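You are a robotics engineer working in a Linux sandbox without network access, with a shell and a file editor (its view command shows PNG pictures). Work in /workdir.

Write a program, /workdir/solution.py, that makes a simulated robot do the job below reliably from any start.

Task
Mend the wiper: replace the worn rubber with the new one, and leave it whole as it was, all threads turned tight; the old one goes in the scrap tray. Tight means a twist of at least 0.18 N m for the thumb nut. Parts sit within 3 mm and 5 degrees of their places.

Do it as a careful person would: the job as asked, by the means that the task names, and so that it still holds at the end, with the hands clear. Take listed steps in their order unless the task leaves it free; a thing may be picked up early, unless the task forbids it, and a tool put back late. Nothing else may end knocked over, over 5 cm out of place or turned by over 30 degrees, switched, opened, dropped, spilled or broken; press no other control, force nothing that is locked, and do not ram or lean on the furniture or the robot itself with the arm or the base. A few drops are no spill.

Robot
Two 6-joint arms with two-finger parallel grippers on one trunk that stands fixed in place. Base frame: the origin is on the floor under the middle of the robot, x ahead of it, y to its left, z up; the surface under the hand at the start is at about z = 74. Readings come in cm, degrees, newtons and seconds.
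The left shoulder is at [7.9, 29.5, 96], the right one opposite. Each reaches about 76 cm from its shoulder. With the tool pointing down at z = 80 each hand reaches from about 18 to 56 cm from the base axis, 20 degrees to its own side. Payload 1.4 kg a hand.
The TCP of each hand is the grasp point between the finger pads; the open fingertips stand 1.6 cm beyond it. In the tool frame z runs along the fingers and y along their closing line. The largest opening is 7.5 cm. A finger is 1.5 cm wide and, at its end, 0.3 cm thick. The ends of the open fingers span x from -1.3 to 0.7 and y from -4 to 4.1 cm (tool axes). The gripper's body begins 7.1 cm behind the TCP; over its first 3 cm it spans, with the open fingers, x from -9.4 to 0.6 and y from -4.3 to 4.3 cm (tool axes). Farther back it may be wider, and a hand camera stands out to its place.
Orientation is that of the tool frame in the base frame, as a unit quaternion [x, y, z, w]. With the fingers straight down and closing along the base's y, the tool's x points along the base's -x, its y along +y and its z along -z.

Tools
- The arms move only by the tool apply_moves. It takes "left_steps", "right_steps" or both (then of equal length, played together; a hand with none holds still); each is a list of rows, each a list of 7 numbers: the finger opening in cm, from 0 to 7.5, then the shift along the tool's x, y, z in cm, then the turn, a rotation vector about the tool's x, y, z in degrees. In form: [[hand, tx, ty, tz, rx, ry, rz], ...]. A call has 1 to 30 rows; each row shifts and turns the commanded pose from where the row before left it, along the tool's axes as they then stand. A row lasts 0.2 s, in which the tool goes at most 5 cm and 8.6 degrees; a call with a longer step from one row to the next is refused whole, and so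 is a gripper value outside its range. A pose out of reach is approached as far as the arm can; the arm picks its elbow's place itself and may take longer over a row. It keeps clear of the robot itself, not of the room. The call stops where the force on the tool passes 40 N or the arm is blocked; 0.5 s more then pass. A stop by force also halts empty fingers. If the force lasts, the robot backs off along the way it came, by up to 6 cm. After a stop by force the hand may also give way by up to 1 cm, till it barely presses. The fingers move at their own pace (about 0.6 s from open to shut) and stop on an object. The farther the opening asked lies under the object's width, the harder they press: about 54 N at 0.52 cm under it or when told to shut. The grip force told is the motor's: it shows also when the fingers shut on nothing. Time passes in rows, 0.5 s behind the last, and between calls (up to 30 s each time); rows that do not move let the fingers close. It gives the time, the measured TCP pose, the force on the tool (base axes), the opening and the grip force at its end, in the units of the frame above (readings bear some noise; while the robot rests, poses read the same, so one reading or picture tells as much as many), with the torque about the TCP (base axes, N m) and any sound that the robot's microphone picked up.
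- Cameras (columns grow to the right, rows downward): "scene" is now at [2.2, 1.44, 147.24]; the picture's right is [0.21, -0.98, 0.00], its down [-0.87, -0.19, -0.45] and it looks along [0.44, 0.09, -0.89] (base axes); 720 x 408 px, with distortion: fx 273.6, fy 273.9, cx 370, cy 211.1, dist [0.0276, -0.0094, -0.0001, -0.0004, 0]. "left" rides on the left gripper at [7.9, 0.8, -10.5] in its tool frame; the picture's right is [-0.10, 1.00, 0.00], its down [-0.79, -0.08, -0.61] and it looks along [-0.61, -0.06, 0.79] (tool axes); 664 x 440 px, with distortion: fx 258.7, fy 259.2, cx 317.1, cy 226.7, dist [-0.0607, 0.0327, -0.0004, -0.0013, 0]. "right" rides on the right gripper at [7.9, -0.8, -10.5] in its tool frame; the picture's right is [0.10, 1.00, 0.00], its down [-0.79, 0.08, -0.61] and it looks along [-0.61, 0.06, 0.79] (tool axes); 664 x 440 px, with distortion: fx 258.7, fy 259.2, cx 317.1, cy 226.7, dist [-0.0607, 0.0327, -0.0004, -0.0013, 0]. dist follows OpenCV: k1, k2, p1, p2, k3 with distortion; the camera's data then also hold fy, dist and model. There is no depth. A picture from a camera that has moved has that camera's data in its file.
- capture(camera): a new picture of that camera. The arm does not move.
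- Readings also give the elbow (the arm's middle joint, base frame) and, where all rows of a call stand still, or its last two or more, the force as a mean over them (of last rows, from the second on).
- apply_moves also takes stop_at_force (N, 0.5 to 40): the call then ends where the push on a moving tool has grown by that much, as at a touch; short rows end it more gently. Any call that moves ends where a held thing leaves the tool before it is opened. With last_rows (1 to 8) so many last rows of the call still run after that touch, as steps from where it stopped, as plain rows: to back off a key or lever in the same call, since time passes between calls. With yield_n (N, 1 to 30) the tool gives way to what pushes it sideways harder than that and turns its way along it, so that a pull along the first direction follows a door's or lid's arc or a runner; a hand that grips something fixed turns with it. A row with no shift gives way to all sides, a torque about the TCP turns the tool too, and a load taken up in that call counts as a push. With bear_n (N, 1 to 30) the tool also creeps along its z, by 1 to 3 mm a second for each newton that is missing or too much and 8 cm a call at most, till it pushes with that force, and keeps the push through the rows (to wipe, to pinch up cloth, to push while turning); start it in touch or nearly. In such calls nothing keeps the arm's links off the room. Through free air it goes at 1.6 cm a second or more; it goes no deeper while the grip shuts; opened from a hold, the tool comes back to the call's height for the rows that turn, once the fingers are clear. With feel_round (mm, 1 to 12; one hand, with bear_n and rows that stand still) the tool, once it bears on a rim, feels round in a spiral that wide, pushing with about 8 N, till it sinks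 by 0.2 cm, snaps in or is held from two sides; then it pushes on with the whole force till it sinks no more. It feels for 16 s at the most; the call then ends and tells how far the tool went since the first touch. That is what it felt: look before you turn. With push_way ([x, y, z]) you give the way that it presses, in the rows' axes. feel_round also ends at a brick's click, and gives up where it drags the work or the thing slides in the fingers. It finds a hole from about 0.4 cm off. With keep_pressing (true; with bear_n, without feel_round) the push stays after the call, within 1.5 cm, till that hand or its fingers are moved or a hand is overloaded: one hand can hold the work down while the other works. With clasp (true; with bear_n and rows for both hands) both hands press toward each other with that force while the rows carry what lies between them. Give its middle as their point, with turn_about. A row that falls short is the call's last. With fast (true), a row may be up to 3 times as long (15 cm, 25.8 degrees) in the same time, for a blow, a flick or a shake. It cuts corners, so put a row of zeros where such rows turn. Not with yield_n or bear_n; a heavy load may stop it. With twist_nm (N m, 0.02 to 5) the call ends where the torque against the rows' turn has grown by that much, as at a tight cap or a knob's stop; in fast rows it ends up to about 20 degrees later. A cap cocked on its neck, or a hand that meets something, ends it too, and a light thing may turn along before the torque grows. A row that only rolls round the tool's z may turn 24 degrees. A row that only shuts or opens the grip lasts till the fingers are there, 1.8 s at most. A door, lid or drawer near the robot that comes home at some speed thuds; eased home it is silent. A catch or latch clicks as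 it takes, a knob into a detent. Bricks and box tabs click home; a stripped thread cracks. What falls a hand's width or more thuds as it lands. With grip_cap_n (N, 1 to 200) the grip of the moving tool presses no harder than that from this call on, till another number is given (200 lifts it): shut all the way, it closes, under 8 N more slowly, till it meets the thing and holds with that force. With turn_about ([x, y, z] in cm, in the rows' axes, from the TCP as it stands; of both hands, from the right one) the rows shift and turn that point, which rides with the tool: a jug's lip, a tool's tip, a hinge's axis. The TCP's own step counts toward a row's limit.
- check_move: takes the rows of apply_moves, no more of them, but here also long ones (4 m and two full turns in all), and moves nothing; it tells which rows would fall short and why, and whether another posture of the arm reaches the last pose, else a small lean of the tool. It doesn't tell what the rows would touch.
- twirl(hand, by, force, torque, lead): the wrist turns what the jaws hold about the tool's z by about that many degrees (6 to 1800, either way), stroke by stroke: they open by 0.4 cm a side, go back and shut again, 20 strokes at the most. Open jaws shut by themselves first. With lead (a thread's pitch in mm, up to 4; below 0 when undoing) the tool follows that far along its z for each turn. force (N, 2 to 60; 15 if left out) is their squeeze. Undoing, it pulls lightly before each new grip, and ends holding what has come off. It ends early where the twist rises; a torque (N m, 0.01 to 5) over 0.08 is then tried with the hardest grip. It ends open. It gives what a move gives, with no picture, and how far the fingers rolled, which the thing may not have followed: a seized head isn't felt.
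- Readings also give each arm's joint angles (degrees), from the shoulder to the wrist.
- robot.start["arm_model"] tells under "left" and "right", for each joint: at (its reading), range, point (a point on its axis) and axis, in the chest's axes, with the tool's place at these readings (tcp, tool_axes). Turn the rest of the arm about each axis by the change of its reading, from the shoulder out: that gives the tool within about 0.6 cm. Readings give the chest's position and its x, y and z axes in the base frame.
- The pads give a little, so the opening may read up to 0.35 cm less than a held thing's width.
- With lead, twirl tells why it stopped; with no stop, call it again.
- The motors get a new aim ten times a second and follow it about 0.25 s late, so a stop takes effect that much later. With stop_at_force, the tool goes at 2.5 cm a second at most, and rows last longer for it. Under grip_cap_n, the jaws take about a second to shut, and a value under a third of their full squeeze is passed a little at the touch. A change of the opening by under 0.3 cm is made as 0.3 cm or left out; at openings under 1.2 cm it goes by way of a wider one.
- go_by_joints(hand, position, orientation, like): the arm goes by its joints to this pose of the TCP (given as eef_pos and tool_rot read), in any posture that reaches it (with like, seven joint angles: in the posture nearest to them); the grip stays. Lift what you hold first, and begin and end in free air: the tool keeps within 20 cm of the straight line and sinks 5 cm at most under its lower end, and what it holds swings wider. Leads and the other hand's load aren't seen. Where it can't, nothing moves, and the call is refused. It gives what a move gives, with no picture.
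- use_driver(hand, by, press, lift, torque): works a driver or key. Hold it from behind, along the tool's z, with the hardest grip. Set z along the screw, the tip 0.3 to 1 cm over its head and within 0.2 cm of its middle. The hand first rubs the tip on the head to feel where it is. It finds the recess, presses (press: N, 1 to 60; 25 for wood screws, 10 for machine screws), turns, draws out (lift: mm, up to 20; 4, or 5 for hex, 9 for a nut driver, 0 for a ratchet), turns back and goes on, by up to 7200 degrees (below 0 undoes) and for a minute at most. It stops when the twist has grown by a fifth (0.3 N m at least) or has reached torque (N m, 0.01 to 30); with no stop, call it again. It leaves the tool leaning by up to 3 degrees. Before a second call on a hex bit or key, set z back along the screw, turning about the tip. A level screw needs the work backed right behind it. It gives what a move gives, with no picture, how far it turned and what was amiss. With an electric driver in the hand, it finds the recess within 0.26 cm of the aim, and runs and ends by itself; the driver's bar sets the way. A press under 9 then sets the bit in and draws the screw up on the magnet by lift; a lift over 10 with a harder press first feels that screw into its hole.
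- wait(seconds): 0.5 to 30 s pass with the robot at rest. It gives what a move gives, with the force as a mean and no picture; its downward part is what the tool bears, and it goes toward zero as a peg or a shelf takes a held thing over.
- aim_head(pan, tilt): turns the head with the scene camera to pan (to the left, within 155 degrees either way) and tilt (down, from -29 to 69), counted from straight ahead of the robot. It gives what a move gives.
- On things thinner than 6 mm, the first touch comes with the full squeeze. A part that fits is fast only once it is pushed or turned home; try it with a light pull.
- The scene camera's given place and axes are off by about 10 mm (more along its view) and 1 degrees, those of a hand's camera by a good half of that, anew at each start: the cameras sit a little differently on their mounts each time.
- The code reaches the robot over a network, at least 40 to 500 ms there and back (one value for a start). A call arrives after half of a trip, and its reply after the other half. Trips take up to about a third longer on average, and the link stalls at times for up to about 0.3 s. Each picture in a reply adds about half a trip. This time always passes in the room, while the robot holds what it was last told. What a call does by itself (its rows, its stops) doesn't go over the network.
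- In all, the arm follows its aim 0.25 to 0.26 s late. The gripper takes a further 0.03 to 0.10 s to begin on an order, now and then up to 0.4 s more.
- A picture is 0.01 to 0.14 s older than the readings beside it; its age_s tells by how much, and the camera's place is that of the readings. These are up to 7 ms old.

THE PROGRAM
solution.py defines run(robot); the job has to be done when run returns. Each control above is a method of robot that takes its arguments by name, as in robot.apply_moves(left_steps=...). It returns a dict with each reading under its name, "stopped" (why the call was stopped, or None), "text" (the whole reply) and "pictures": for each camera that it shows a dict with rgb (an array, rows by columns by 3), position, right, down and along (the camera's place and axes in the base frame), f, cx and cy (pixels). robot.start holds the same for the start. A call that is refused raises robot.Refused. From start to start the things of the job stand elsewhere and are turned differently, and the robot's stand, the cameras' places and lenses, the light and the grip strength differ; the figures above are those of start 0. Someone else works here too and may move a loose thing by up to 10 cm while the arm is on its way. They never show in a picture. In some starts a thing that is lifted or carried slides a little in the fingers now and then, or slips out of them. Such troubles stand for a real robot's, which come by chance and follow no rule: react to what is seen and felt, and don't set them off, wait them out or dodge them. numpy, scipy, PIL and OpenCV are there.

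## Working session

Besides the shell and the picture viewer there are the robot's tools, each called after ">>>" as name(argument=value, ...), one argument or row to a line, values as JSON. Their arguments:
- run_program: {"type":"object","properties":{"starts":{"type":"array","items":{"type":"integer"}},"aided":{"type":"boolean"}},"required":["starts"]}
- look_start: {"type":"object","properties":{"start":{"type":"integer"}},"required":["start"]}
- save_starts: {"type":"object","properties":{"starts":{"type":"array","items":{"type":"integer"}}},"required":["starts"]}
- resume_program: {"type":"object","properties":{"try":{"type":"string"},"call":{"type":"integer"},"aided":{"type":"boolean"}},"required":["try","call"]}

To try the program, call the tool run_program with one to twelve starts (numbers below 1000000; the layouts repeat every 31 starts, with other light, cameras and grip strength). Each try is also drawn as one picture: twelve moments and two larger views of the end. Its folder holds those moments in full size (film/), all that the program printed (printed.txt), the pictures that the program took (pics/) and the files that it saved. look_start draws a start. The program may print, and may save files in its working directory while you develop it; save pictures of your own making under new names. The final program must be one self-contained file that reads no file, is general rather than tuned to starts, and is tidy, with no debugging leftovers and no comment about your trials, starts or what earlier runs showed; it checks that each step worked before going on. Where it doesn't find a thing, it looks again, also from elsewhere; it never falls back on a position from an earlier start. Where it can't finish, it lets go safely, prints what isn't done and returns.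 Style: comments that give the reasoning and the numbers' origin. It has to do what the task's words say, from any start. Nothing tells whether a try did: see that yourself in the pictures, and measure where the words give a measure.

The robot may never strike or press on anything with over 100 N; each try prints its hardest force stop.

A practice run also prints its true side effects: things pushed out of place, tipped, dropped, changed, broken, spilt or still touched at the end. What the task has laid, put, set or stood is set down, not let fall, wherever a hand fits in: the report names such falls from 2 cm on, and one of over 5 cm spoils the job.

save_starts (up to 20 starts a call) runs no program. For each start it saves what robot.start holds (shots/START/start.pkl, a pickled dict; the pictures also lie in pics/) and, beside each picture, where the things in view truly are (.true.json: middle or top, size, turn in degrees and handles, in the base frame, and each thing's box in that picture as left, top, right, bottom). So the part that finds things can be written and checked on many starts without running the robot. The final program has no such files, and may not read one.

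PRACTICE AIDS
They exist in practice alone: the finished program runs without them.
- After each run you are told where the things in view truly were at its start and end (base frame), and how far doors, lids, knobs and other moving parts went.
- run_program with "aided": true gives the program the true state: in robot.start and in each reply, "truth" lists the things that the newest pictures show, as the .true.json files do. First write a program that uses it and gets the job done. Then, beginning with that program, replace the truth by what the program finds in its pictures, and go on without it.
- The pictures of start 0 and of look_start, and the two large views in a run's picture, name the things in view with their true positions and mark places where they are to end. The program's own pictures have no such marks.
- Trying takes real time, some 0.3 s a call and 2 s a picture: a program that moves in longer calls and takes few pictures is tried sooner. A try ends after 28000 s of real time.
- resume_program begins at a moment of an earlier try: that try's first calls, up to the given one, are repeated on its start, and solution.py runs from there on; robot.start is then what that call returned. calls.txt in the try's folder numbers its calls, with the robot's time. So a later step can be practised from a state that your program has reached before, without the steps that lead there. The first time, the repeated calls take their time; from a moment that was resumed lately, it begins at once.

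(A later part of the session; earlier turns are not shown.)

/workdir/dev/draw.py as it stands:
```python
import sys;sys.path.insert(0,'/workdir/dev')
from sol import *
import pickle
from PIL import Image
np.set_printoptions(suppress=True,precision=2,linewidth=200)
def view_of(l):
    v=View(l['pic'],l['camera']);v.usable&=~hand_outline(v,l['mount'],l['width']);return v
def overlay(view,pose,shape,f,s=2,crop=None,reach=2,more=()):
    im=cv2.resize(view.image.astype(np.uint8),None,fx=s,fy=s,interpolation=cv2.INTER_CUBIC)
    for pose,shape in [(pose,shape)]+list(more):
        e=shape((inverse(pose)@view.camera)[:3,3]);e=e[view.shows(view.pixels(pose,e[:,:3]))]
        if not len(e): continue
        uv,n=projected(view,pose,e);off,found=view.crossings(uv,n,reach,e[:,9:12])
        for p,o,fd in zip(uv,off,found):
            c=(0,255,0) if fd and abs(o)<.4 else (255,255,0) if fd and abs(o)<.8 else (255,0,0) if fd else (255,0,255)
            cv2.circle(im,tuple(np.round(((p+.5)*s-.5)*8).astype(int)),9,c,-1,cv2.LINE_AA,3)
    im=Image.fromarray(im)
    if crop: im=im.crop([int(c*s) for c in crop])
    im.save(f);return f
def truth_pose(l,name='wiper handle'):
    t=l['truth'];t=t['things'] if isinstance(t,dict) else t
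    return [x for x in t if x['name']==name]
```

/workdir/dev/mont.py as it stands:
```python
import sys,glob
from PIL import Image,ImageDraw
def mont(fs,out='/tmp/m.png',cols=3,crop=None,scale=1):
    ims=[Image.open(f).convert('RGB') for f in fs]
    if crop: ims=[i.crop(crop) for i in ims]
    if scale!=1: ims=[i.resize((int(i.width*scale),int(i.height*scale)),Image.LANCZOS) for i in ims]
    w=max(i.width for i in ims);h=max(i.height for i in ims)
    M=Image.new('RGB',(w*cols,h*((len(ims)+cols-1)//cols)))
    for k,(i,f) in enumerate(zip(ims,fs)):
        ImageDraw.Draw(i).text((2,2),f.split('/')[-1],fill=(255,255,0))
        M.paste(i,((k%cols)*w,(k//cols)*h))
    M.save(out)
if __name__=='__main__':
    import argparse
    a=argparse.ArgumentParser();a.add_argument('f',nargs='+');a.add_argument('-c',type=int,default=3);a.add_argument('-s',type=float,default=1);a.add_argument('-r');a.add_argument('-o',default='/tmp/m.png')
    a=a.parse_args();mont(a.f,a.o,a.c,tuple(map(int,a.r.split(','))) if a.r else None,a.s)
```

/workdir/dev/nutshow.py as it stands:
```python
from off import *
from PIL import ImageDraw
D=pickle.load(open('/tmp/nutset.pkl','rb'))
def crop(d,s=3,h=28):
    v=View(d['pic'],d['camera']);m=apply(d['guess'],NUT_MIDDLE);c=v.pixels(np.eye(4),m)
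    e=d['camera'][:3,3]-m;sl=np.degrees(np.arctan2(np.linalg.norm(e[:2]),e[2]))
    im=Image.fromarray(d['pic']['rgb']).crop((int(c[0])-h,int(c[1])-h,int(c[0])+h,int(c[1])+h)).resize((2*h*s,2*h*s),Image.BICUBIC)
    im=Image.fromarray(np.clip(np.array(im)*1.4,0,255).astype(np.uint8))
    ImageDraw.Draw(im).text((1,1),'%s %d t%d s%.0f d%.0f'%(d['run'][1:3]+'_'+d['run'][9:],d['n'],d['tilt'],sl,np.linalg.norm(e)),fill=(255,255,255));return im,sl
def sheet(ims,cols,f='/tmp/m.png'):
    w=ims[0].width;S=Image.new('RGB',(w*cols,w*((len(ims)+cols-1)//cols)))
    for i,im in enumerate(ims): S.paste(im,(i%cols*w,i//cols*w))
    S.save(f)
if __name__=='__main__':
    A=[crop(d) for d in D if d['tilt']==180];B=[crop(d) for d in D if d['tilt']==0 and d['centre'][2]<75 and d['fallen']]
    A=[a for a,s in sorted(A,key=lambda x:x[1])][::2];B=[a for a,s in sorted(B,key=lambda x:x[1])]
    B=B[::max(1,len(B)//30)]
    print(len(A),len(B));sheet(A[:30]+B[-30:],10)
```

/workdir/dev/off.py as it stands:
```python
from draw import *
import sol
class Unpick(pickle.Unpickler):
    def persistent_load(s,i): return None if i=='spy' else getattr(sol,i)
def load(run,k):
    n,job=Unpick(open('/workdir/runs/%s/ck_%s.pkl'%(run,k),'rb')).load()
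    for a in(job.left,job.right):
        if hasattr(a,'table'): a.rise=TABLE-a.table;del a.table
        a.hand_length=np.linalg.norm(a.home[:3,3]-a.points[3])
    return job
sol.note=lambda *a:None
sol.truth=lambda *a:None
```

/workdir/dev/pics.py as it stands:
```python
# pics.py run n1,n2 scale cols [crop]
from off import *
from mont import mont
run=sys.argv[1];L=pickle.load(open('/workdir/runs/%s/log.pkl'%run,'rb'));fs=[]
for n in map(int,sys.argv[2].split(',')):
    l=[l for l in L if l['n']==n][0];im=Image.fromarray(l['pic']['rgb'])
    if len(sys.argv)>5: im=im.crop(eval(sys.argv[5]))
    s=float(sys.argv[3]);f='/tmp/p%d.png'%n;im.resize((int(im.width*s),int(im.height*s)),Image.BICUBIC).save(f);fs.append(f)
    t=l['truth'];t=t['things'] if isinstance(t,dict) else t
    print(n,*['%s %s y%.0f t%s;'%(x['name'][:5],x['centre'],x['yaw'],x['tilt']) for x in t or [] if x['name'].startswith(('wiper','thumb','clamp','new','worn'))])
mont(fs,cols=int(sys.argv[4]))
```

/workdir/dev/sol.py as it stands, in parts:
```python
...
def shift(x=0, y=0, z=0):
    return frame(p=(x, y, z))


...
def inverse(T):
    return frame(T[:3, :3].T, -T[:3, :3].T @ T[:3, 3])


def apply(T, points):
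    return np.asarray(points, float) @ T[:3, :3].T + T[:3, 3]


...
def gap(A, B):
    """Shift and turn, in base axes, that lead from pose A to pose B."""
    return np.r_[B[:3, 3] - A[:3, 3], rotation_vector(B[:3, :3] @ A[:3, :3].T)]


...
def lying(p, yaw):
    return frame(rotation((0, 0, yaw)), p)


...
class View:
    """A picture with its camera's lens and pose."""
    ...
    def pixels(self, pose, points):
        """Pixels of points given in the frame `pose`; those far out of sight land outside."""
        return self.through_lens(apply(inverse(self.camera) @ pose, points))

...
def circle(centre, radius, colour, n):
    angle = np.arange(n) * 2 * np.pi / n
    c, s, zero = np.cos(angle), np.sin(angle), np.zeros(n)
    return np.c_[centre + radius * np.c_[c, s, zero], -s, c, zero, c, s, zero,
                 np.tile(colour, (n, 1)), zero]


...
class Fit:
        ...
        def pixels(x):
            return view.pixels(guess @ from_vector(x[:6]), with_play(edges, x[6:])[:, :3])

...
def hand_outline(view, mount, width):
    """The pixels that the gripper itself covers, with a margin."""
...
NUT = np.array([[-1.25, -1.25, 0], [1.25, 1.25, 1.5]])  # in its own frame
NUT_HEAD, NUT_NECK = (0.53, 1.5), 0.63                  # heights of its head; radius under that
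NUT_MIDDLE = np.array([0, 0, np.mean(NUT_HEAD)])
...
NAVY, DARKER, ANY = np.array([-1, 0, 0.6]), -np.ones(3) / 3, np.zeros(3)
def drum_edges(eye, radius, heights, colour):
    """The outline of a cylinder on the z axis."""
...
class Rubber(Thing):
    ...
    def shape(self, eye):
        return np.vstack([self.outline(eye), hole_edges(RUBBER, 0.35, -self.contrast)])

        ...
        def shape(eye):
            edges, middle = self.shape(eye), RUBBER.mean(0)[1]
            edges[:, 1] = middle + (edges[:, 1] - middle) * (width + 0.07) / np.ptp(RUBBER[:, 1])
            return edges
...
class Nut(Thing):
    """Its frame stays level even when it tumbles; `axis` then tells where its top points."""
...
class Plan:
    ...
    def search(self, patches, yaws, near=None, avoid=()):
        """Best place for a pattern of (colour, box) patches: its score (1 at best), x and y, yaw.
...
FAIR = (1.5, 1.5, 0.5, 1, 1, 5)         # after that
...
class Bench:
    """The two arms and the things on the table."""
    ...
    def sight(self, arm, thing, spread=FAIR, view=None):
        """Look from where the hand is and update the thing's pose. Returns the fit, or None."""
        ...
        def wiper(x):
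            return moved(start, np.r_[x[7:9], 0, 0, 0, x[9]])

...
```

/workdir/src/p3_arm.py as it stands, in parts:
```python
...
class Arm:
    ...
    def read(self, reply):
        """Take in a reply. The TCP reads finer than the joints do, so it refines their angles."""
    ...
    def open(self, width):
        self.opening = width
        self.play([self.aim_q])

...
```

View /tmp/m.png

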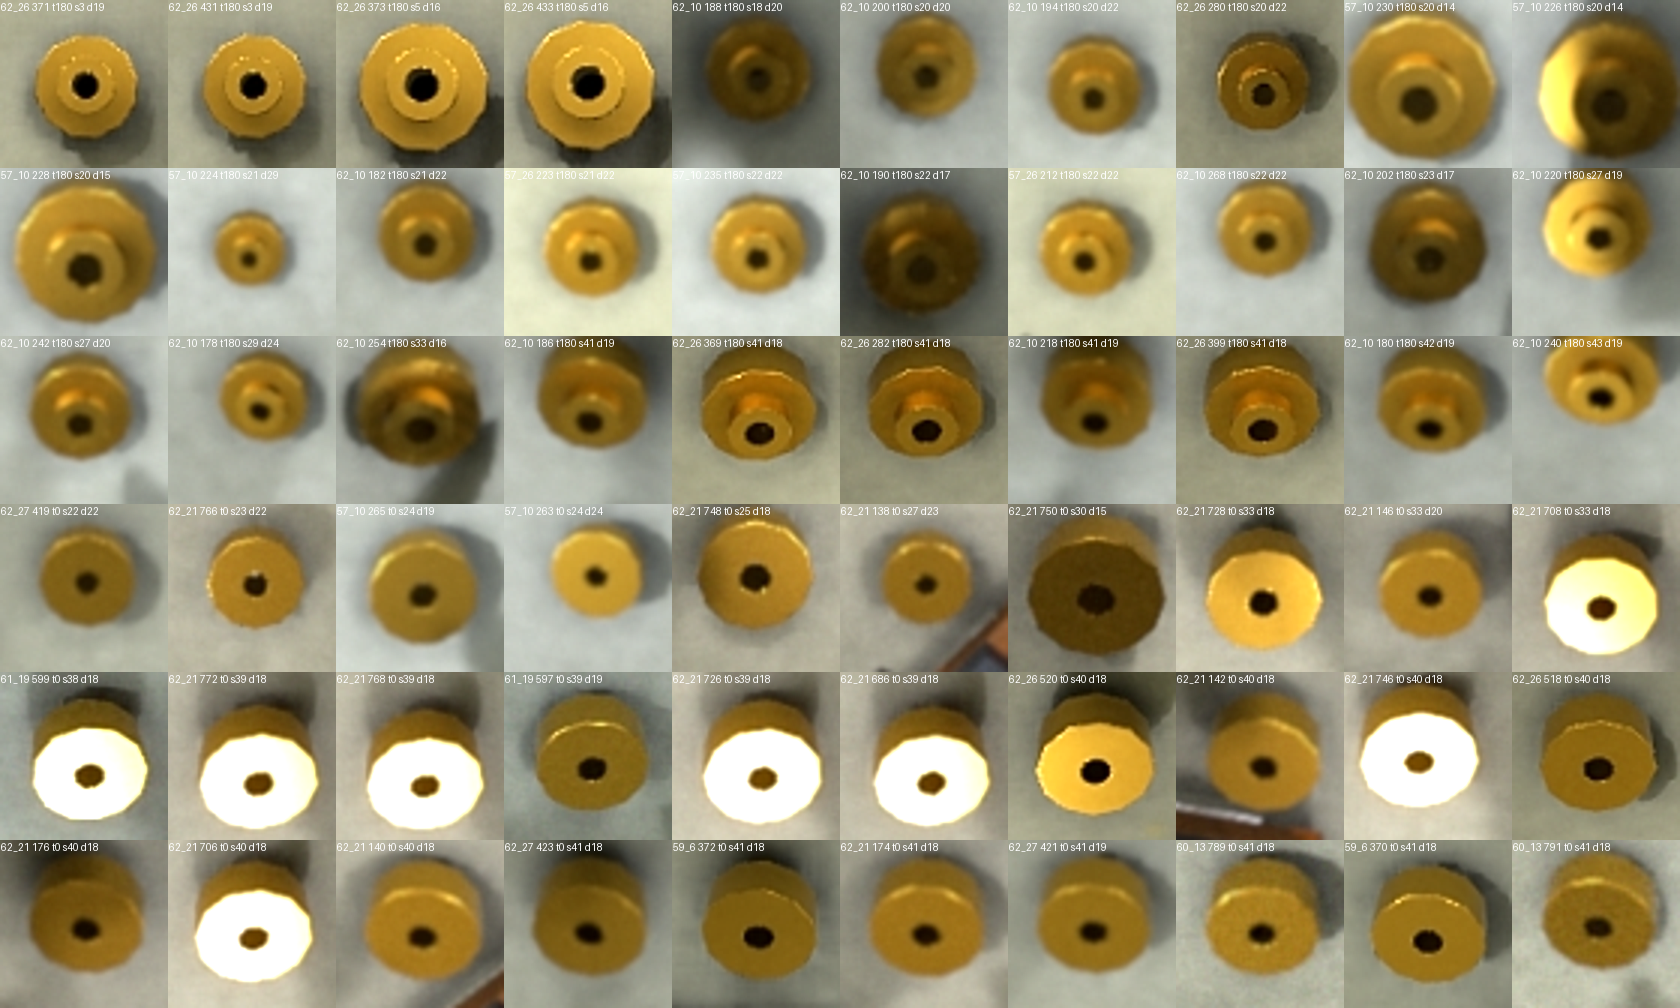

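```bash
cd /workdir/dev; cat > nuteval.py <<'EOF'
from nutshow import *
import sol,time,multiprocessing as mp
job=Bench.__new__(Bench);job.twins=lambda t:[]
rng=np.random.default_rng(0)
S=[d for d in D if d['centre'][2]<75.5 and (d['tilt']>0 or d['fallen'] or rng.random()<0.1)]
for d in S:
    d['g']=shift(*rng.normal(size=3)*[.5,.5,0])@lying((*d['guess'][:2,3],74),0)
    e=d['camera'][:3,3]-apply(d['guess'],NUT_MIDDLE);d['sl']=np.degrees(np.arctan2(np.linalg.norm(e[:2]),e[2]));d['d']=np.linalg.norm(e)
def one(i):
    d=S[i];v=View(d['pic'],d['camera']);v.usable&=~hand_outline(v,d['mount'],d['width'])
    nut=sol.Nut();nut.pose=d['g'];nut.fallen=True;f=job.sight(None,nut,FAIR,v)
    return np.degrees(np.arccos(np.clip(nut.axis[2],-1,1))),f.share if f else 0,f.pose if f else None
def evaluate(name,show=False):
    t=time.time()
    with mp.Pool(2) as p: R=p.map(one,range(len(S)))
    out=[];bad=[]
    for tilt in(0,42,90,180):
        for lo,hi in((0,32),(32,90)):
            I=[i for i,d in enumerate(S) if d['tilt']==tilt and lo<=d['sl']<hi]
            b=[i for i in I if R[i][1] and abs(R[i][0]-tilt)>20];m=[i for i in I if not R[i][1]];bad+=b+m
            out.append('%d%s %d+%d/%d(%.2f)'%(tilt,'s' if lo else 't',len(b),len(m),len(I),np.median([R[i][1] for i in I] or [0])))
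    print(name,*out,'%.0fs'%(time.time()-t),sep=' | ')
    if show and bad:
        ims=[]
        for i in bad:
            im=crop(S[i])[0];dr=ImageDraw.Draw(im);dr.text((1,12),'-> %.0f %.2f'%R[i][:2],fill=(255,255,255))
            if R[i][2] is not None:
                d=S[i];v=View(d['pic'],d['camera']);c=v.pixels(np.eye(4),apply(d['guess'],NUT_MIDDLE)).astype(int)
                for u in v.pixels(R[i][2],sol.Nut().shape((inverse(R[i][2])@v.camera)[:3,3])[:,:3]):
                    u=(u+.5-c+28)*3;dr.ellipse((u[0]-1,u[1]-1,u[0]+1,u[1]+1),fill=(0,255,255))
            ims.append(im)
        sheet(ims,10)
    return R
if __name__=='__main__': evaluate('now',True)
EOF
export OMP_NUM_THREADS=1 OPENBLAS_NUM_THREADS=1; cat > /tmp/v1.py <<'EOF'
import sys;sys.path.insert(0,'/workdir/dev')
from nuteval import *
cv2.setNumThreads(1)
def variant(nb,neckall,bc=DARKER,r=0.3):
    def nut_edges(eye, colour, foot=np.zeros(3)):
        eye = eye - foot
        neck = drum_edges(eye, NUT_NECK, (0, NUT_HEAD[0]), ANY)
        ray = eye - neck[:, :3]
        on_head = neck[:, :2] + ray[:, :2] * (NUT_HEAD[0] - neck[:, 2:3]) / ray[:, 2:]
        stands_out = np.linalg.norm(on_head, axis=1) > NUT[1, 0] + 0.15
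        neck[stands_out, 9:12] = colour
        edges = [drum_edges(eye, NUT[1, 0], NUT_HEAD, colour), neck[stands_out | (neckall & (eye[2] < NUT_HEAD[0]))]]
        if abs(eye[2] - NUT_MIDDLE[2]) > 0.35 * np.linalg.norm(eye[:2]):
            edges.append(circle((0, 0, NUT[int(eye[2] > 0), 2]), r, bc, nb))
        return np.vstack(edges) + np.r_[foot, np.zeros(10)]
    sol.nut_edges=nut_edges
print(len(S))
evaluate('now')
variant(12,True);evaluate('12 neck')
variant(12,False);evaluate('12 no neck',True)
EOF
timeout 560 python3 /tmp/v1.py
```

```text
184
now | 0t 5+0/45(0.91) | 0s 2+3/32(0.94) | 42t 2+0/18(0.91) | 42s 0+0/1(0.78) | 90t 0+0/22(0.92) | 90s 0+0/3(0.78) | 180t 27+0/44(0.84) | 180s 4+0/19(0.77) | 104s
12 neck | 0t 0+0/45(0.92) | 0s 0+1/32(0.97) | 42t 0+0/18(0.93) | 42s 0+0/1(0.78) | 90t 1+0/22(0.92) | 90s 0+0/3(0.79) | 180t 17+0/44(0.83) | 180s 0+0/19(0.83) | 97s
12 no neck | 0t 14+0/45(0.94) | 0s 2+1/32(0.96) | 42t 0+0/18(0.93) | 42s 0+0/1(0.78) | 90t 1+0/22(0.92) | 90s 0+0/3(0.89) | 180t 14+0/44(0.94) | 180s 0+0/19(0.97) | 84s
```

View /tmp/m.png

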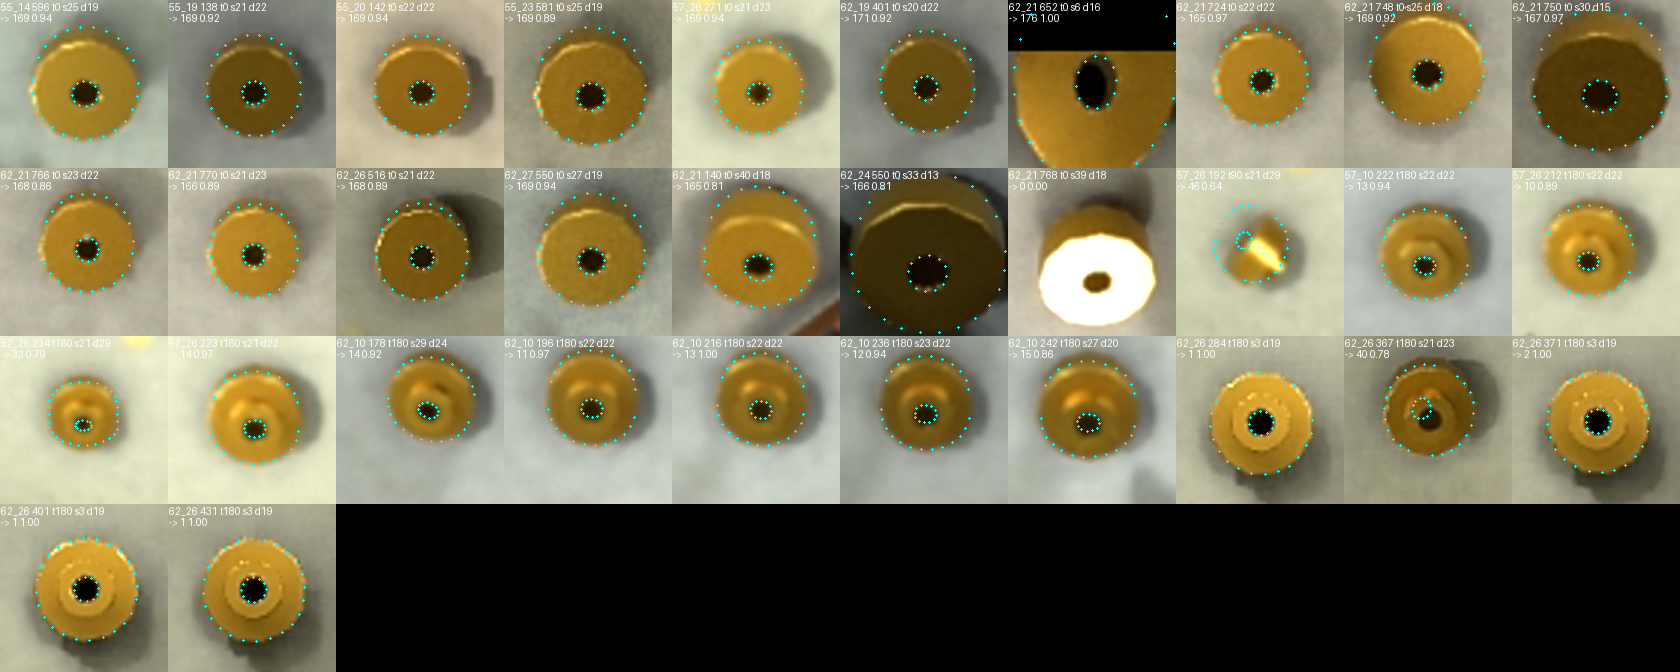

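```bash
cd /workdir; sed -n '/== 6/,/^379/p' runs/062_start6/notes.txt | cut -c1-190; cd dev; python3 - <<'EOF'
import pickle
L=pickle.load(open('/workdir/runs/062_start6/log.pkl','rb'))
print([l['n'] for l in L if 300<l['n']<380])
EOF
```

```text
304|484 == 6 put the worn rubber in the scrap tray
306|487 sight scrap tray [ 1.89  0.28 -0.44  0.11 -0.38 -0.25] 0.91 100
308|489 sight wiper [ 0.01 -0.22 -0.18  0.06 -0.17  0.09] 0.89 90
310|492 sight wiper [-0.01  0.12  0.03 -0.2  -0.01  0.24] 0.97 99
312|494 sight wiper [-0.07  0.01 -0.03 -0.02  0.01 -0.15] 0.89 92
319|507 took wiper 4.55 [ 0.07 -0.02 -0.11 -0.03 -0.05 -0.04]
321|510 load worn rubber [ 0.48 -0.17 -0.36  0.85 -1.39  0.21] 0.54 52
325|517 load worn rubber [ 0.48 -0.1  -0.71  1.27  1.02  0.63] 0.57 57
325|517 sight scrap tray [  12.19    7.19   -0.05    0.44    0.28 -149.82] 0.05 1
325|517 TROUBLE Stuck('the scrap tray is no longer where it was') scrap_worn_rubber:1797
329|524 load worn rubber [-0.29  0.2   0.78 -2.24 -7.07  0.03] 0.85 70
330|526 put worn rubber [-0.14  0.33  0.47  0.91  0.65  0.33]
337|535 sight worn rubber [-0.16  0.2  -0.17  0.1  -0.18  0.41] 0.96 102
338|535 sight scrap tray [ 5.91 -4.26  0.06 -0.35  0.19 92.82] 0.40 6
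340|539 sight scrap tray [  2.87   3.33   0.24   0.13   1.11 -11.52] 0.69 64
340|539 in tray [27.66 19.38  0.67]
   T; wiper [47.5, 25.7, 77.6] y-80 t10; worn  [38.9, 27.6, 74.4] y-89 t0; scrap [61.4, 17.2, 75.1] y-96 t0
340|539 stage [   0.8    -0.95    2.29 -173.87    0.     46.59]
342|543 sight worn rubber [-0.02  0.13  0.12  0.16  0.26 -0.12] 0.93 78
344|545 sight worn rubber [ 0.02  0.01 -0.03 -0.04  0.03  0.2 ] 0.94 81
348|550 sight worn rubber [-0.04 -0.04 -0.14 -0.04 -0.03 -0.03] 0.90 79
348|550 touch [ 0.31  0.01 -0.14  0.26 -1.2   0.05]
349|552 took worn rubber 4.18 [-0.25  0.01  0.12 -0.23  1.07 -0.03]
351|554 load worn rubber [-0.03 -0.26  0.02  0.16 -0.08 -0.17] 0.85 68
355|560 load worn rubber [-0.03 -0.01 -0.02 -0.24  0.2   0.07] 0.82 66
355|560 sight scrap tray [-0.01 -0.14  0.15 -0.27 -0.65 -0.07] 0.62 18
359|564 load worn rubber [ 0.03 -0.    0.01 -0.26 -0.4   0.04] 0.85 68
360|567 put worn rubber [ 0.77  0.14  3.53  0.17 -1.79  0.24]
365|572 sight worn rubber [ 2.43 -1.3   0.18  0.13 -0.17  9.77] 0.37 39
367|576 sight worn rubber [  6.7    4.72   0.03   0.04  -0.09 153.  ] 0.36 38
369|580 sight worn rubber [   1.66   -2.04    0.26   -0.1    -0.01 -152.35] 0.47 50
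372|585 survey worn rubber 0.65 [67.5  18.25] -12
375|589 sight worn rubber [-0.22 -2.53 -0.62  0.07  0.93 19.11] 0.30 32
377|592 sight worn rubber [  1.03   3.3   -0.27   0.08   0.29 -13.34] 0.36 38
379|597 sight worn rubber [-2.18 -4.92 -0.18  0.    0.03 32.94] 0.44 47
[304, 306, 308, 310, 312, 321, 325, 329, 337, 338, 340, 342, 344, 348, 351, 355, 359, 365, 367, 369, 375, 377, 379]
```

```bash
cd /workdir; grep -A8 "== 6" runs/0[56]*/notes.txt | grep "took\|load" | cut -c6-130 | head -60; echo; sed -n '/^780/,/^830/p' runs/062_start27/notes.txt | cut -c1-150;  sed -n '/== 10/,/^800/p' runs/062_start27/notes.txt | grep "peck\|TROUB" | cut -c1-150
```

```text
051_start12/notes.txt-282|519 took wiper 4.6 [ 0.18 -0.04  0.06  0.01 -0.28 -0.51]
051_start12/notes.txt-284|522 load worn rubber [ 0.02  0.18  0.02 -0.19  0.13  0.6 ] 0.86 91
051_start12/notes.txt-288|529 load worn rubber [-0.01  0.    0.01  0.05  0.11 -0.01] 0.72 76
051_start18/notes.txt-275|579 took wiper 4.58 [ 0.13  0.07  0.04  0.4  -0.38  0.05]
051_start18/notes.txt-277|582 load worn rubber [ 0.01  0.11 -0.03 -0.77  0.2   0.06] 0.94 107
051_start18/notes.txt-281|590 load worn rubber [-0.06  0.01  0.04  0.03  0.05 -0.09] 0.75 85
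051_start21/notes.txt-288|582 took wiper 4.21 [0.09 0.02 0.06 0.11 0.19 0.11]
051_start21/notes.txt-290|585 load worn rubber [-0.05  0.09  0.01  0.28  0.33  0.12] 0.92 86
051_start21/notes.txt-294|593 load worn rubber [-0.05  0.    0.05 -0.13  0.23 -0.05] 0.67 62
052_start0/notes.txt-269|494 took wiper 4.59 [ 0.17  0.01 -0.04 -0.13 -0.25  0.19]
052_start0/notes.txt-271|497 load worn rubber [-0.    0.18 -0.07 -0.01 -0.28 -0.04] 1.00 59
052_start0/notes.txt-275|504 load worn rubber [-0.02  0.01  0.    0.11 -0.15  0.04] 0.72 42
052_start1/notes.txt-278|503 took wiper 4.2 [0.13 0.02 0.11 0.13 0.16 0.27]
052_start1/notes.txt-280|506 load worn rubber [ 0.02  0.12  0.04  0.04 -0.16  0.16] 0.98 57
052_start1/notes.txt-284|512 load worn rubber [-0.03  0.01  0.04  0.02  0.13 -0.01] 0.69 40
052_start11/notes.txt-285|604 took wiper 4.2 [0.04 0.05 0.07 0.02 0.19 0.05]
052_start11/notes.txt-287|608 load worn rubber [-0.04  0.07  0.08  0.39  0.1  -0.03] 0.85 66
052_start11/notes.txt-291|616 load worn rubber [-0.05  0.    0.02 -0.35  0.08 -0.06] 0.74 58
052_start12/notes.txt-283|500 took wiper 4.2 [ 0.1   0.02  0.07 -0.1   0.39  0.12]
052_start12/notes.txt-285|503 load worn rubber [ 0.01  0.09  0.01 -0.25  0.05  0.21] 0.93 74
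052_start12/notes.txt-289|510 load worn rubber [0.01 0.01 0.01 0.4  0.21 0.02] 0.79 63
052_start3/notes.txt-286|516 took wiper 4.21 [ 0.14 -0.11  0.06 -0.38  0.01  0.12]
052_start3/notes.txt-288|519 load worn rubber [-0.03  0.11 -0.09 -0.15 -0.05  0.14] 0.88 68
052_start3/notes.txt-292|525 load worn rubber [-0.01  0.01  0.04  0.01 -0.23  0.08] 0.62 48
052_start4/notes.txt-269|522 took wiper 4.19 [0.   0.09 0.05 0.1  0.13 0.02]
052_start4/notes.txt-271|526 load worn rubber [-0.    0.01  0.03  0.1  -0.06  0.18] 0.89 55
052_start4/notes.txt-275|532 load worn rubber [-0.01  0.01  0.01  0.23  0.16 -0.11] 0.67 42
052_start7/notes.txt-273|501 took wiper 4.61 [ 0.12 -0.03  0.1   0.08 -0.29  0.14]
052_start7/notes.txt-275|504 load worn rubber [-0.    0.13 -0.03 -0.34  0.16  0.07] 0.83 52
052_start7/notes.txt-279|510 load worn rubber [-0.02 -0.02  0.02  0.04  0.03 -0.14] 0.66 41
052_start8/notes.txt-277|481 took wiper 4.2 [0.06 0.09 0.01 0.09 0.28 0.02]
052_start8/notes.txt-279|484 load worn rubber [-0.05  0.03  0.05  0.24  0.06  0.15] 0.93 57
052_start8/notes.txt-283|490 load worn rubber [-0.02  0.01  0.02  0.08 -0.03 -0.04] 0.62 38
052_start9/notes.txt-274|493 took wiper 4.2 [ 0.1  -0.02  0.1   0.03 -0.18  0.23]
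052_start9/notes.txt-276|496 load worn rubber [-0.03  0.14 -0.01  0.72  0.32 -0.2 ] 0.82 61
052_start9/notes.txt-280|502 load worn rubber [ 0.04 -0.    0.    0.04 -0.33 -0.01] 0.65 49
055_start13/notes.txt-346|626 took wiper 4.59 [ 0.14  0.01 -0.02  0.14 -0.13  0.31]
055_start13/notes.txt-348|629 load worn rubber [ 0.    0.15 -0.02  0.16 -0.43  0.28] 0.97 57
055_start13/notes.txt-352|635 load worn rubber [-0.02  0.01  0.03 -0.02 -0.01  0.1 ] 0.83 48
055_start14/notes.txt-258|461 took wiper 4.21 [0.01 0.05 0.1  0.04 0.34 0.19]
055_start14/notes.txt-260|464 load worn rubber [-0.12  0.03  0.1   0.82  0.06  0.2 ] 0.84 79
055_start14/notes.txt-264|471 load worn rubber [ 0.08 -0.   -0.04 -0.38 -0.04  0.11] 0.86 83
055_start15/notes.txt-256|461 took wiper 4.58 [ 0.11 -0.02 -0.04 -0.01 -0.1  -0.23]
055_start15/notes.txt-258|464 load worn rubber [-0.    0.11 -0.15 -0.27 -0.23  0.43] 0.74 57
055_start15/notes.txt-262|470 load worn rubber [-0.03 -0.    0.03 -0.35 -0.03  0.05] 0.81 61
055_start16/notes.txt-257|510 took wiper 4.19 [ 0.08 -0.03  0.09  0.08  0.04  0.13]
055_start16/notes.txt-259|514 load worn rubber [ 0.01  0.07 -0.01 -0.53  0.14 -0.02] 0.81 63
055_start16/notes.txt-263|521 load worn rubber [-0.05  0.    0.06  0.33  0.15 -0.  ] 0.69 54
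055_start17/notes.txt-261|451 took wiper 4.23 [-0.06 -0.04  0.18  0.02  0.1  -0.36]
055_start17/notes.txt-263|454 load worn rubber [ 0.13 -0.07  0.13 -0.61 -0.19  0.55] 0.87 69
055_start17/notes.txt-267|460 load worn rubber [-0.04 -0.    0.05  0.05  0.31  0.03] 0.76 60
055_start19/notes.txt-269|480 took wiper 4.21 [ 0.12 -0.1   0.08 -0.54  0.24  0.22]
055_start19/notes.txt-271|483 load worn rubber [ 0.    0.12  0.02  0.02 -0.03  0.13] 0.91 53
055_start19/notes.txt-275|490 load worn rubber [-0.07  0.    0.12  0.14  0.74  0.17] 0.65 37
055_start20/notes.txt-294|559 took wiper 4.19 [ 0.11  0.07  0.03  0.04 -0.01  0.23]
055_start20/notes.txt-296|562 load worn rubber [-0.02  0.12  0.02  0.23  0.03  0.11] 0.85 66
055_start20/notes.txt-300|569 load worn rubber [-0.03  0.01  0.01 -0.19 -0.09  0.03] 0.78 61
055_start22/notes.txt-256|441 took wiper 4.21 [ 0.02 -0.07  0.04 -0.15  0.33  0.1 ]
055_start22/notes.txt-258|444 load worn rubber [ 0.04  0.03 -0.    0.24 -0.27  0.27] 0.92 56
055_start22/notes.txt-262|450 load worn rubber [-0.    0.01 -0.02  0.29 -0.29  0.02] 0.67 41

573|955 peck [0.7 0. ] -0.54 4 [-0.02  0.38 -0.54  2.09  0.73  3.97]
582|967 peck [0. 0.] 0.41 3 [-0.01 -0.22  0.41  0.15 -0.    2.33]
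585|971 peck [-0.05  0.04] 0.37 2 [-0.01 -0.25  0.37  0.31  0.03  2.47]
597|988 peck [ 0.01 -0.09] 0.38 11 [-0.05 -0.29  0.38  0.77  0.49  1.37]
609|1004 peck [0.07 0.09] 0.38 11 [-0.05 -0.24  0.38  0.98 -0.04  3.5 ]
625|1026 peck [-0.13 -0.02] 0.39 9 [-0.08 -0.27  0.39  0.37  0.26  1.29]
637|1042 peck [ 0.12 -0.08] 0.43 11 [-0.09 -0.23  0.43  0.69  0.71  2.2 ]
649|1058 peck [-0.04  0.15] 0.40 11 [-0.18 -0.2   0.4   0.75  0.12  3.46]
661|1074 peck [-0.08 -0.15] 0.39 11 [-0.1  -0.22  0.39  0.72 -0.2  -0.61]
676|1095 peck [0.17 0.06] 0.39 8 [ 0.   -0.27  0.39  0.28  0.47  3.39]
688|1111 peck [-0.18  0.07] 0.40 11 [-0.14 -0.24  0.4   0.3  -0.05  0.51]
691|1116 peck [ 0.09 -0.19] 0.39 2 [-0.05 -0.24  0.39  0.7  -0.02 -0.78]
703|1132 peck [0.06 0.21] 0.39 11 [-0.08 -0.26  0.39  1.58 -0.57  6.96]
721|1154 peck [-0.2  -0.11] 0.38 11 [-0.12 -0.21  0.38  0.41  0.2   1.78]
733|1171 peck [ 0.23 -0.05] 0.37 11 [-0.   -0.25  0.37  0.39  0.61  3.6 ]
740|1180 peck [-0.14  0.2 ] 0.36 6 [-0.05 -0.22  0.36  0.28 -0.36  2.88]
752|1196 peck [-0.03 -0.25] -0.08 11 [-0.03 -0.14 -0.08  0.93  0.12 -1.11]
770|1221 peck [0.2  0.17] 0.39 11 [ 0.04 -0.29  0.39  0.26  0.35  4.3 ]
782|1238 peck [-0.27  0.01] 0.39 10 [-0.15 -0.22  0.39  0.24 -0.24  4.11]
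791|1250 peck [ 0.2  -0.19] 0.39 8 [-0.02 -0.25  0.39  0.66  0.09  4.96]
796|1256 TROUBLE Stuck('the left arm cannot reach that far') play:874 < trim:982 < poise:1016 < land:1021 < land:1828 < seek_studs:1841 < start_nut:18
```

```bash
cd /workdir/dev; python3 pics.py 062_start6 312,321,325 1 3 | cut -c1-330; cp /tmp/m.png /tmp/m1.png; sed -n '/== 10/,/^585/p' ../runs/062_start27/notes.txt | cut -c1-150;  sed -n '/^796/,/== 11/p' ../runs/062_start27/notes.txt | grep -v "sight wiper" | cut -c1-150; python3 - <<'EOF'
import pickle,numpy as np
np.set_printoptions(suppress=True,precision=1)
L=pickle.load(open('/workdir/runs/062_start27/log.pkl','rb'))
for l in L:
    if 560<l['n']<830: print(l['n'],l['q'],[(x['centre'],x['tilt']) for x in (l['truth']['things'] if isinstance(l['truth'],dict) else l['truth']) if x['name'] in('thumb nut','wiper handle')])
EOF
```

```text
312 wiper [36.1, 0.5, 75.8] y-90 t0; new r [47.4, -31.6, 75.0] y-6 t0; clamp [33.0, 27.1, 74.5] y-90 t0; thumb [28.1, 16.9, 74.7] y-98 t0; thumb [29.0, -16.3, 74.7] y-126 t0; worn  [32.2, 0.6, 75.0] y-90 t0;
321 wiper [34.5, 1.9, 77.6] y-90 t5; new r [47.4, -31.6, 75.0] y-6 t0; clamp [33.0, 27.1, 74.5] y-90 t0; thumb [28.1, 16.9, 74.7] y-98 t0; thumb [29.0, -16.3, 74.7] y-126 t0; worn  [30.6, 2.0, 77.0] y-90 t4;
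325 wiper [57.7, 17.3, 78.9] y6 t3; new r [47.4, -31.6, 75.0] y-6 t0; clamp [33.0, 27.1, 74.5] y-90 t0; thumb [28.1, 16.9, 74.7] y-98 t0; thumb [29.0, -16.3, 74.7] y-126 t0; worn  [58.0, 13.5, 78.3] y6 t3; wiper [83.5, -7.5, 87.3] y-90 t0;
542|911 == 10 screw on the left nut
546|919 sight wiper [-2.12  0.12  0.04  0.35  0.2   0.28] 0.94 102
548|922 sight thumb nut [ 0.16  0.22 -0.14 -0.01 -0.    0.  ] 0.81 26
550|924 sight thumb nut [-0.05 -0.11  0.03  0.04  0.    0.  ] 0.94 30
552|927 sight thumb nut [ 0.02 -0.02 -0.02  0.08  0.05 -0.  ] 1.00 32
556|932 sight thumb nut [-0.17  0.09 -0.02  0.09  0.03 -0.  ] 0.84 27
556|932 touch [-0.41  0.19 -0.02  0.19  0.05 -0.11]
560|937 sight thumb nut [-0.05 -0.04 -0.02  0.1   0.09 -0.  ] 0.91 29
560|937 touch [-0.17  0.06 -0.02 -0.18 -0.59  0.03]
561|938 took thumb nut 2.3 [ 0.16 -0.07  0.03  0.19  0.65 -0.04]
563|940 load thumb nut [-0.01  0.01  0.    0.03  0.54 -0.  ] 1.00 21
568|947 load thumb nut [-0.01  0.01  0.   -0.04  0.13  0.  ] 0.95 20
568|947 sight wiper [-0.13 -0.07  0.01  0.07  0.02 -0.18] 0.97 61
573|955 peck [0.7 0. ] -0.54 4 [-0.02  0.38 -0.54  2.09  0.73  3.97]
578|960 load thumb nut [-0.02 -0.    0.02  0.01  0.1  -0.  ] 1.00 21
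578|960 sight wiper [0.1  0.48 0.04 0.04 0.04 0.2 ] 0.79 44
582|967 peck [0. 0.] 0.41 3 [-0.01 -0.22  0.41  0.15 -0.    2.33]
585|971 peck [-0.05  0.04] 0.37 2 [-0.01 -0.25  0.37  0.31  0.03  2.47]
796|1256 TROUBLE Stuck('the left arm cannot reach that far') play:874 < trim:982 < poise:1016 < land:1021 < land:1828 < seek_studs:1841 < start_nut:18
800|1262 load thumb nut [ 0.01 -0.   -0.    0.1  -0.06  0.  ] 0.95 20
801|1264 put thumb nut [ 0.    0.01 -0.06  0.26  0.27  0.07]
810|1276 sight thumb nut [ 0.27  0.23 -0.14 -0.01  0.   -0.  ] 0.81 26
812|1278 sight thumb nut [-0.09 -0.11 -0.09  0.02  0.01  0.  ] 0.91 29
814|1280 sight thumb nut [-0.02 -0.    0.03  0.06  0.07 -0.  ] 1.00 32
818|1286 sight thumb nut [-0.1   0.05 -0.03  0.07  0.08  0.  ] 0.88 28
818|1286 touch [-0.32  0.06 -0.03 -0.09  0.12  0.08]
823|1292 sight thumb nut [ 0.   -0.   -0.03  0.08  0.07  0.  ] 0.94 30
823|1292 touch [-0.08 -0.01 -0.03 -0.21 -0.44 -0.26]
824|1294 took thumb nut 2.3 [ 0.05 -0.04  0.04  0.2   0.49  0.15]
826|1296 load thumb nut [-0.01 -0.01 -0.01  0.03  0.57 -0.  ] 1.00 20
831|1302 load thumb nut [-0.03  0.01  0.03 -0.09 -0.16 -0.  ] 1.00 20
835|1310 peck [0.7 0. ] -0.10 3 [ 0.05  0.07 -0.1   1.05  0.2   2.96]
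840|1314 load thumb nut [-0.01 -0.01  0.02 -0.04 -0.01 -0.  ] 0.95 19
845|1322 peck [0. 0.] -0.45 4 [ 0.05  0.14 -0.45  1.45  0.19  3.14]
890|1434 left 173
911|1459 twists [0.05 0.06 0.06 0.04 0.07 0.06 0.07 0.05 0.08 0.04 0.1  0.15 0.14 0.33 0.47] most 864 w 2.32
   T; wiper [35.8, 0.4, 75.8] y-95 t0; thumb [33.3, 6.7, 77.2] y-78 t0; thumb [32.2, -5.3, 77.2] y-78 t0
915|1464 == 11 make sure that the right nut is tight
563 [ 30.4  25.6 125.2  25.4  88.6   3.7] [([36.7, 0.2, 75.8], 0), ([29.9, 16.3, 76.1], 0), ([33.5, -5.7, 77.2], 0)]
568 [ 31.5  25.7 114.7  35.5  88.9 101.5] [([36.7, 0.2, 75.8], 0), ([34.5, 7.9, 79.5], 1), ([33.5, -5.7, 77.2], 0)]
578 [ 32.2  26.6 114.8  34.3  88.9 102.6] [([36.7, 0.2, 75.8], 0), ([34.4, 7.4, 79.0], 2), ([33.5, -5.7, 77.2], 0)]
615 [ 30.8  25.5 115.7  34.4  89.1 101.5] [([36.7, 0.2, 75.8], 0), ([34.5, 8.2, 79.2], 2), ([33.5, -5.7, 77.2], 0)]
667 [ 31.2  26.  114.9  34.9  89.  101.6] [([36.7, 0.2, 75.8], 0), ([34.7, 8.0, 79.2], 1), ([33.5, -5.7, 77.2], 0)]
709 [ 31.2  26.3 114.7  34.7  89.2 101.6] [([36.7, 0.2, 75.8], 0), ([34.7, 7.9, 79.2], 1), ([33.5, -5.7, 77.2], 0)]
758 [ 31.4  26.1 115.6  34.   89.  101.9] [([36.7, 0.3, 75.8], 0), ([34.4, 7.9, 79.0], 1), ([33.5, -5.6, 77.2], 0)]
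800 [ 30.2  26.1 125.4  24.5  88.5   3.3] [([36.7, 0.3, 75.8], 0), ([30.1, 16.5, 75.8], 1), ([33.5, -5.6, 77.2], 0)]
808 [46.5 43.2 70.1 61.1 88.8  4.4] [([36.7, 0.3, 75.8], 0), ([30.1, 16.5, 74.7], 0), ([33.5, -5.6, 77.2], 0)]
810 [ 32.8  16.  116.6  44.8  89.1   5.2] [([36.7, 0.3, 75.8], 0), ([30.1, 16.5, 74.7], 0), ([33.5, -5.6, 77.2], 0)]
812 [ 29.8  18.2 122.4  35.4  88.9   3.4] [([36.7, 0.3, 75.8], 0), ([30.1, 16.5, 74.7], 0), ([33.5, -5.6, 77.2], 0)]
814 [ 29.9  24.8 124.8  26.5  88.9   3.5] [([36.7, 0.3, 75.8], 0), ([30.1, 16.5, 74.7], 0), ([33.5, -5.6, 77.2], 0)]
818 [ 30.   28.1 125.7  22.   88.9   3.6] [([36.7, 0.3, 75.8], 0), ([30.1, 16.5, 74.7], 0), ([33.5, -5.6, 77.2], 0)]
823 [ 30.   28.2 125.7  22.4  88.7   3.9] [([36.7, 0.3, 75.8], 0), ([30.1, 16.5, 74.7], 0), ([33.5, -5.6, 77.2], 0)]
826 [ 30.   25.5 125.3  25.4  88.7   3.8] [([36.7, 0.3, 75.8], 0), ([30.1, 16.5, 76.1], 0), ([33.5, -5.6, 77.2], 0)]
```

View /tmp/m1.png

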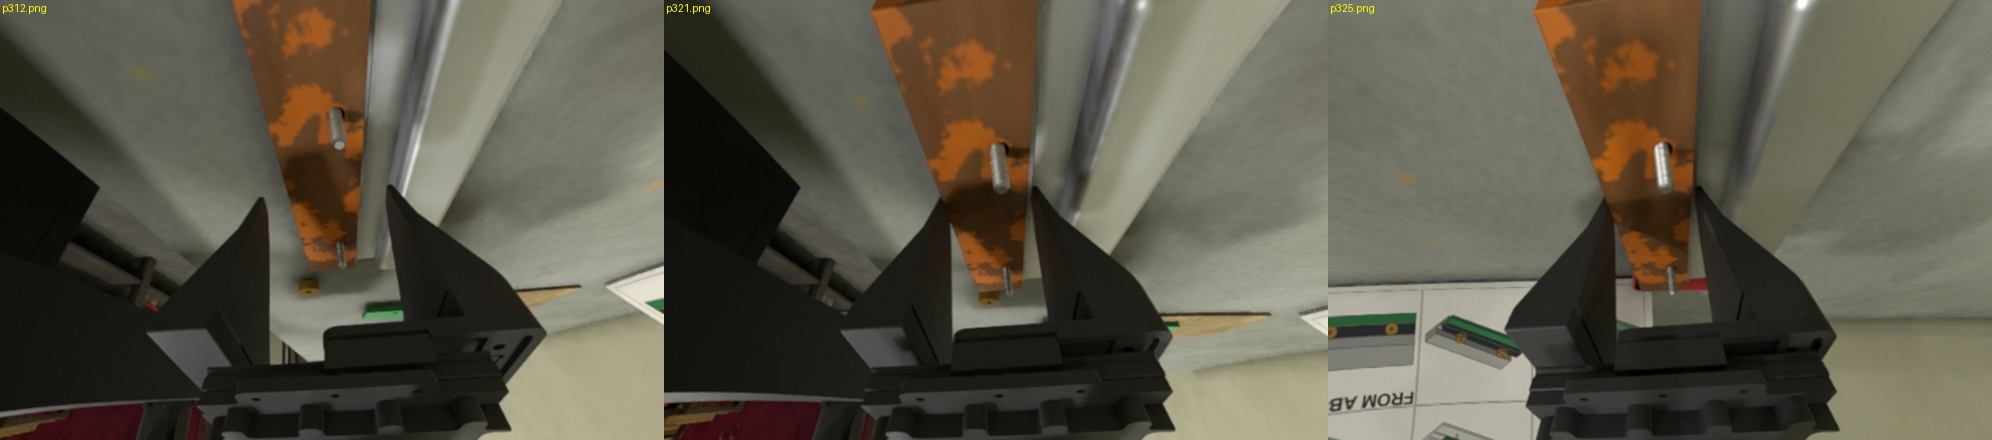

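```bash
cd /workdir/dev; cat > lifts.py <<'EOF'
from off import *
import glob,re
for r in sorted(glob.glob('/workdir/runs/055_*')+glob.glob('/workdir/runs/06[2-9]*')):
    try: L=pickle.load(open(r+'/log.pkl','rb'))
    except Exception: continue
    N=open(r+'/notes.txt').read();row=[]
    for st,name in((5,'clamp bar'),(6,'worn rubber')):
        m=re.search(r'== %d .*?(\d+)\|\d+ took wiper.*?(\d+)\|\d+ load'%st,N,re.S)
        if not m: continue
        a=[l for l in L if l['n']<int(m[1])][-1];b=[l for l in L if l['n']==int(m[2])][0]
        g=lambda l,n:np.array(truth_pose(l,n)[0]['centre'])
        T=lambda l:l['camera']@inverse(l['mount'])
        try: row.append('%s arm %s true %s wiper %s pitch %.0f'%(name[:4],gap(T(a),T(b))[:3]+[0,0,2],g(b,name)-g(a,name),g(b,'wiper handle')-g(a,'wiper handle'),np.degrees(np.arcsin(T(b)[2,0]))))
        except Exception as e: row.append('?')
    print(r[-10:],*row,sep=' | ')
EOF
python3 lifts.py
```

```text
55_start13 | clam arm [-0.23  0.37  1.61] true [-0.1  0.1  2. ] wiper [0. 0. 0.] pitch 0 | worn arm [-0.21  0.17  2.69] true [-0.1  0.1  3. ] wiper [-0.1  0.1  0. ] pitch 1
55_start14 | clam arm [-0.06 -0.08  2.04] true [-0.1  0.1  2.1] wiper [0.  0.1 0. ] pitch 0 | worn arm [-0.09  0.14  3.38] true [-0.2  0.3  3.4] wiper [-0.2  0.1  0. ] pitch -9
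55_start15 | clam arm [-0.13  0.25  1.95] true [-0.1  0.1  2.1] wiper [0. 0. 0.] pitch 0 | worn arm [-0.24  0.05  2.95] true [-0.2  0.2  3.1] wiper [-0.1  0.   0. ] pitch -10
55_start16 | clam arm [-0.18  0.24  1.67] true [0.  0.1 2. ] wiper [0. 0. 0.] pitch 0 | worn arm [-0.31  0.24  2.88] true [-0.3  0.2  3.1] wiper [-0.1  0.2  0. ] pitch -10
55_start17 | clam arm [-0.21  0.27  1.87] true [-0.1  0.1  2.1] wiper [0. 0. 0.] pitch 0 | worn arm [-0.32  0.17  3.1 ] true [-0.3  0.2  3.4] wiper [-0.2  0.   0. ] pitch -10
55_start19 | clam arm [-0.13  0.28  2.13] true [-0.2  0.2  2.2] wiper [0. 0. 0.] pitch 0 | worn arm [0.02 0.12 2.99] true [-0.1  0.2  3.2] wiper [-0.1  0.1  0. ] pitch -0
55_start20 | clam arm [-0.08  0.26  1.75] true [-0.1  0.1  2. ] wiper [0. 0. 0.] pitch 0 | worn arm [-0.14  0.19  2.91] true [-0.2  0.3  3.1] wiper [-0.1  0.1  0. ] pitch -9
55_start22 | clam arm [-0.16  0.44  1.8 ] true [-0.1  0.1  2. ] wiper [-0.1  0.   0. ] pitch 0 | worn arm [0.01 0.18 2.91] true [-0.2  0.1  3.1] wiper [0. 0. 0.] pitch 0
55_start23 | clam arm [-0.31  0.18  1.71] true [-0.2  0.1  2. ] wiper [-0.1  0.   0. ] pitch 0 | worn arm [-0.19  0.13  2.77] true [-0.2  0.2  3. ] wiper [-0.1  0.2  0. ] pitch -10
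55_start24 | clam arm [-0.09  0.22  1.99] true [-0.1  0.1  2.1] wiper [0. 0. 0.] pitch 0 | worn arm [0.01 0.16 2.79] true [-0.1  0.   3.1] wiper [-0.1  0.   0. ] pitch 0
55_start25 | clam arm [-0.19  0.18  1.7 ] true [0.  0.1 2. ] wiper [0. 0. 0.] pitch 0 | worn arm [-0.18 -0.13  3.45] true [-0.3  0.3  3.3] wiper [-0.1  0.2  0. ] pitch -29
055_start6
62_start10
62_start13 | clam arm [-0.13  0.13  2.  ] true [-0.1  0.1  1.8] wiper [0. 0. 0.] pitch -0 | worn arm [-0.1   0.43  2.67] true [-0.1  0.1  3. ] wiper [0. 0. 0.] pitch 0
62_start18 | clam arm [-0.02  0.36  2.15] true [-0.2  0.2  2.3] wiper [0. 0. 0.] pitch 0 | worn arm [-0.07 -0.23  3.26] true [-0.1  0.3  3.3] wiper [-0.1  0.2  0. ] pitch -30
62_start19 | clam arm [-0.01  0.21  2.13] true [-0.1  0.1  2.1] wiper [0.  0.1 0. ] pitch 0 | worn arm [ 0.02 -0.01  2.91] true [0.  0.2 3.1] wiper [0. 0. 0.] pitch 0
62_start21 | clam arm [-0.12  0.22  2.11] true [-0.1  0.1  2.1] wiper [0. 0. 0.] pitch 0 | worn arm [-0.33  0.21  2.98] true [-0.2  0.2  3.2] wiper [-0.1  0.   0. ] pitch 1
62_start24 | clam arm [-0.1   0.27  1.81] true [-0.1  0.1  2.1] wiper [0. 0. 0.] pitch 0 | worn arm [-0.12  0.24  2.82] true [-0.1  0.2  3. ] wiper [-0.1  0.   0. ] pitch -0
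62_start26 | clam arm [-0.08  0.19  1.99] true [0.  0.  2.1] wiper [0. 0. 0.] pitch -0 | worn arm [-0.12  0.13  2.92] true [-0.1  0.1  2.9] wiper [0.  0.1 0. ] pitch 0
62_start27 | clam arm [-0.03  0.31  1.78] true [-0.1  0.1  2. ] wiper [0. 0. 0.] pitch 1 | worn arm [-0.36  0.13  3.13] true [-0.3  0.3  3.2] wiper [-0.1  0.1  0. ] pitch -9
62_start28 | clam arm [-0.36  0.44  2.06] true [-0.1  0.1  2. ] wiper [0. 0. 0.] pitch 0 | worn arm [-0.17  0.31  2.83] true [-0.2  0.1  3.1] wiper [-0.2  0.   0. ] pitch 1
62_start29 | clam arm [-0.12  0.25  1.62] true [-0.1  0.1  2. ] wiper [0. 0. 0.] pitch 0 | worn arm [-0.31  0.22  3.09] true [-0.4  0.3  3.1] wiper [-0.3  0.2  0. ] pitch -29
62_start30 | clam arm [-0.24  0.38  2.24] true [-0.1  0.2  2.3] wiper [0. 0. 0.] pitch 0
062_start6 | clam arm [-0.15  0.25  1.83] true [-0.1  0.1  2. ] wiper [0. 0. 0.] pitch 1 | worn arm [-1.37  1.32  1.92] true [-1.6  1.4  2. ] wiper [-1.6  1.4  1.8] pitch -17
```

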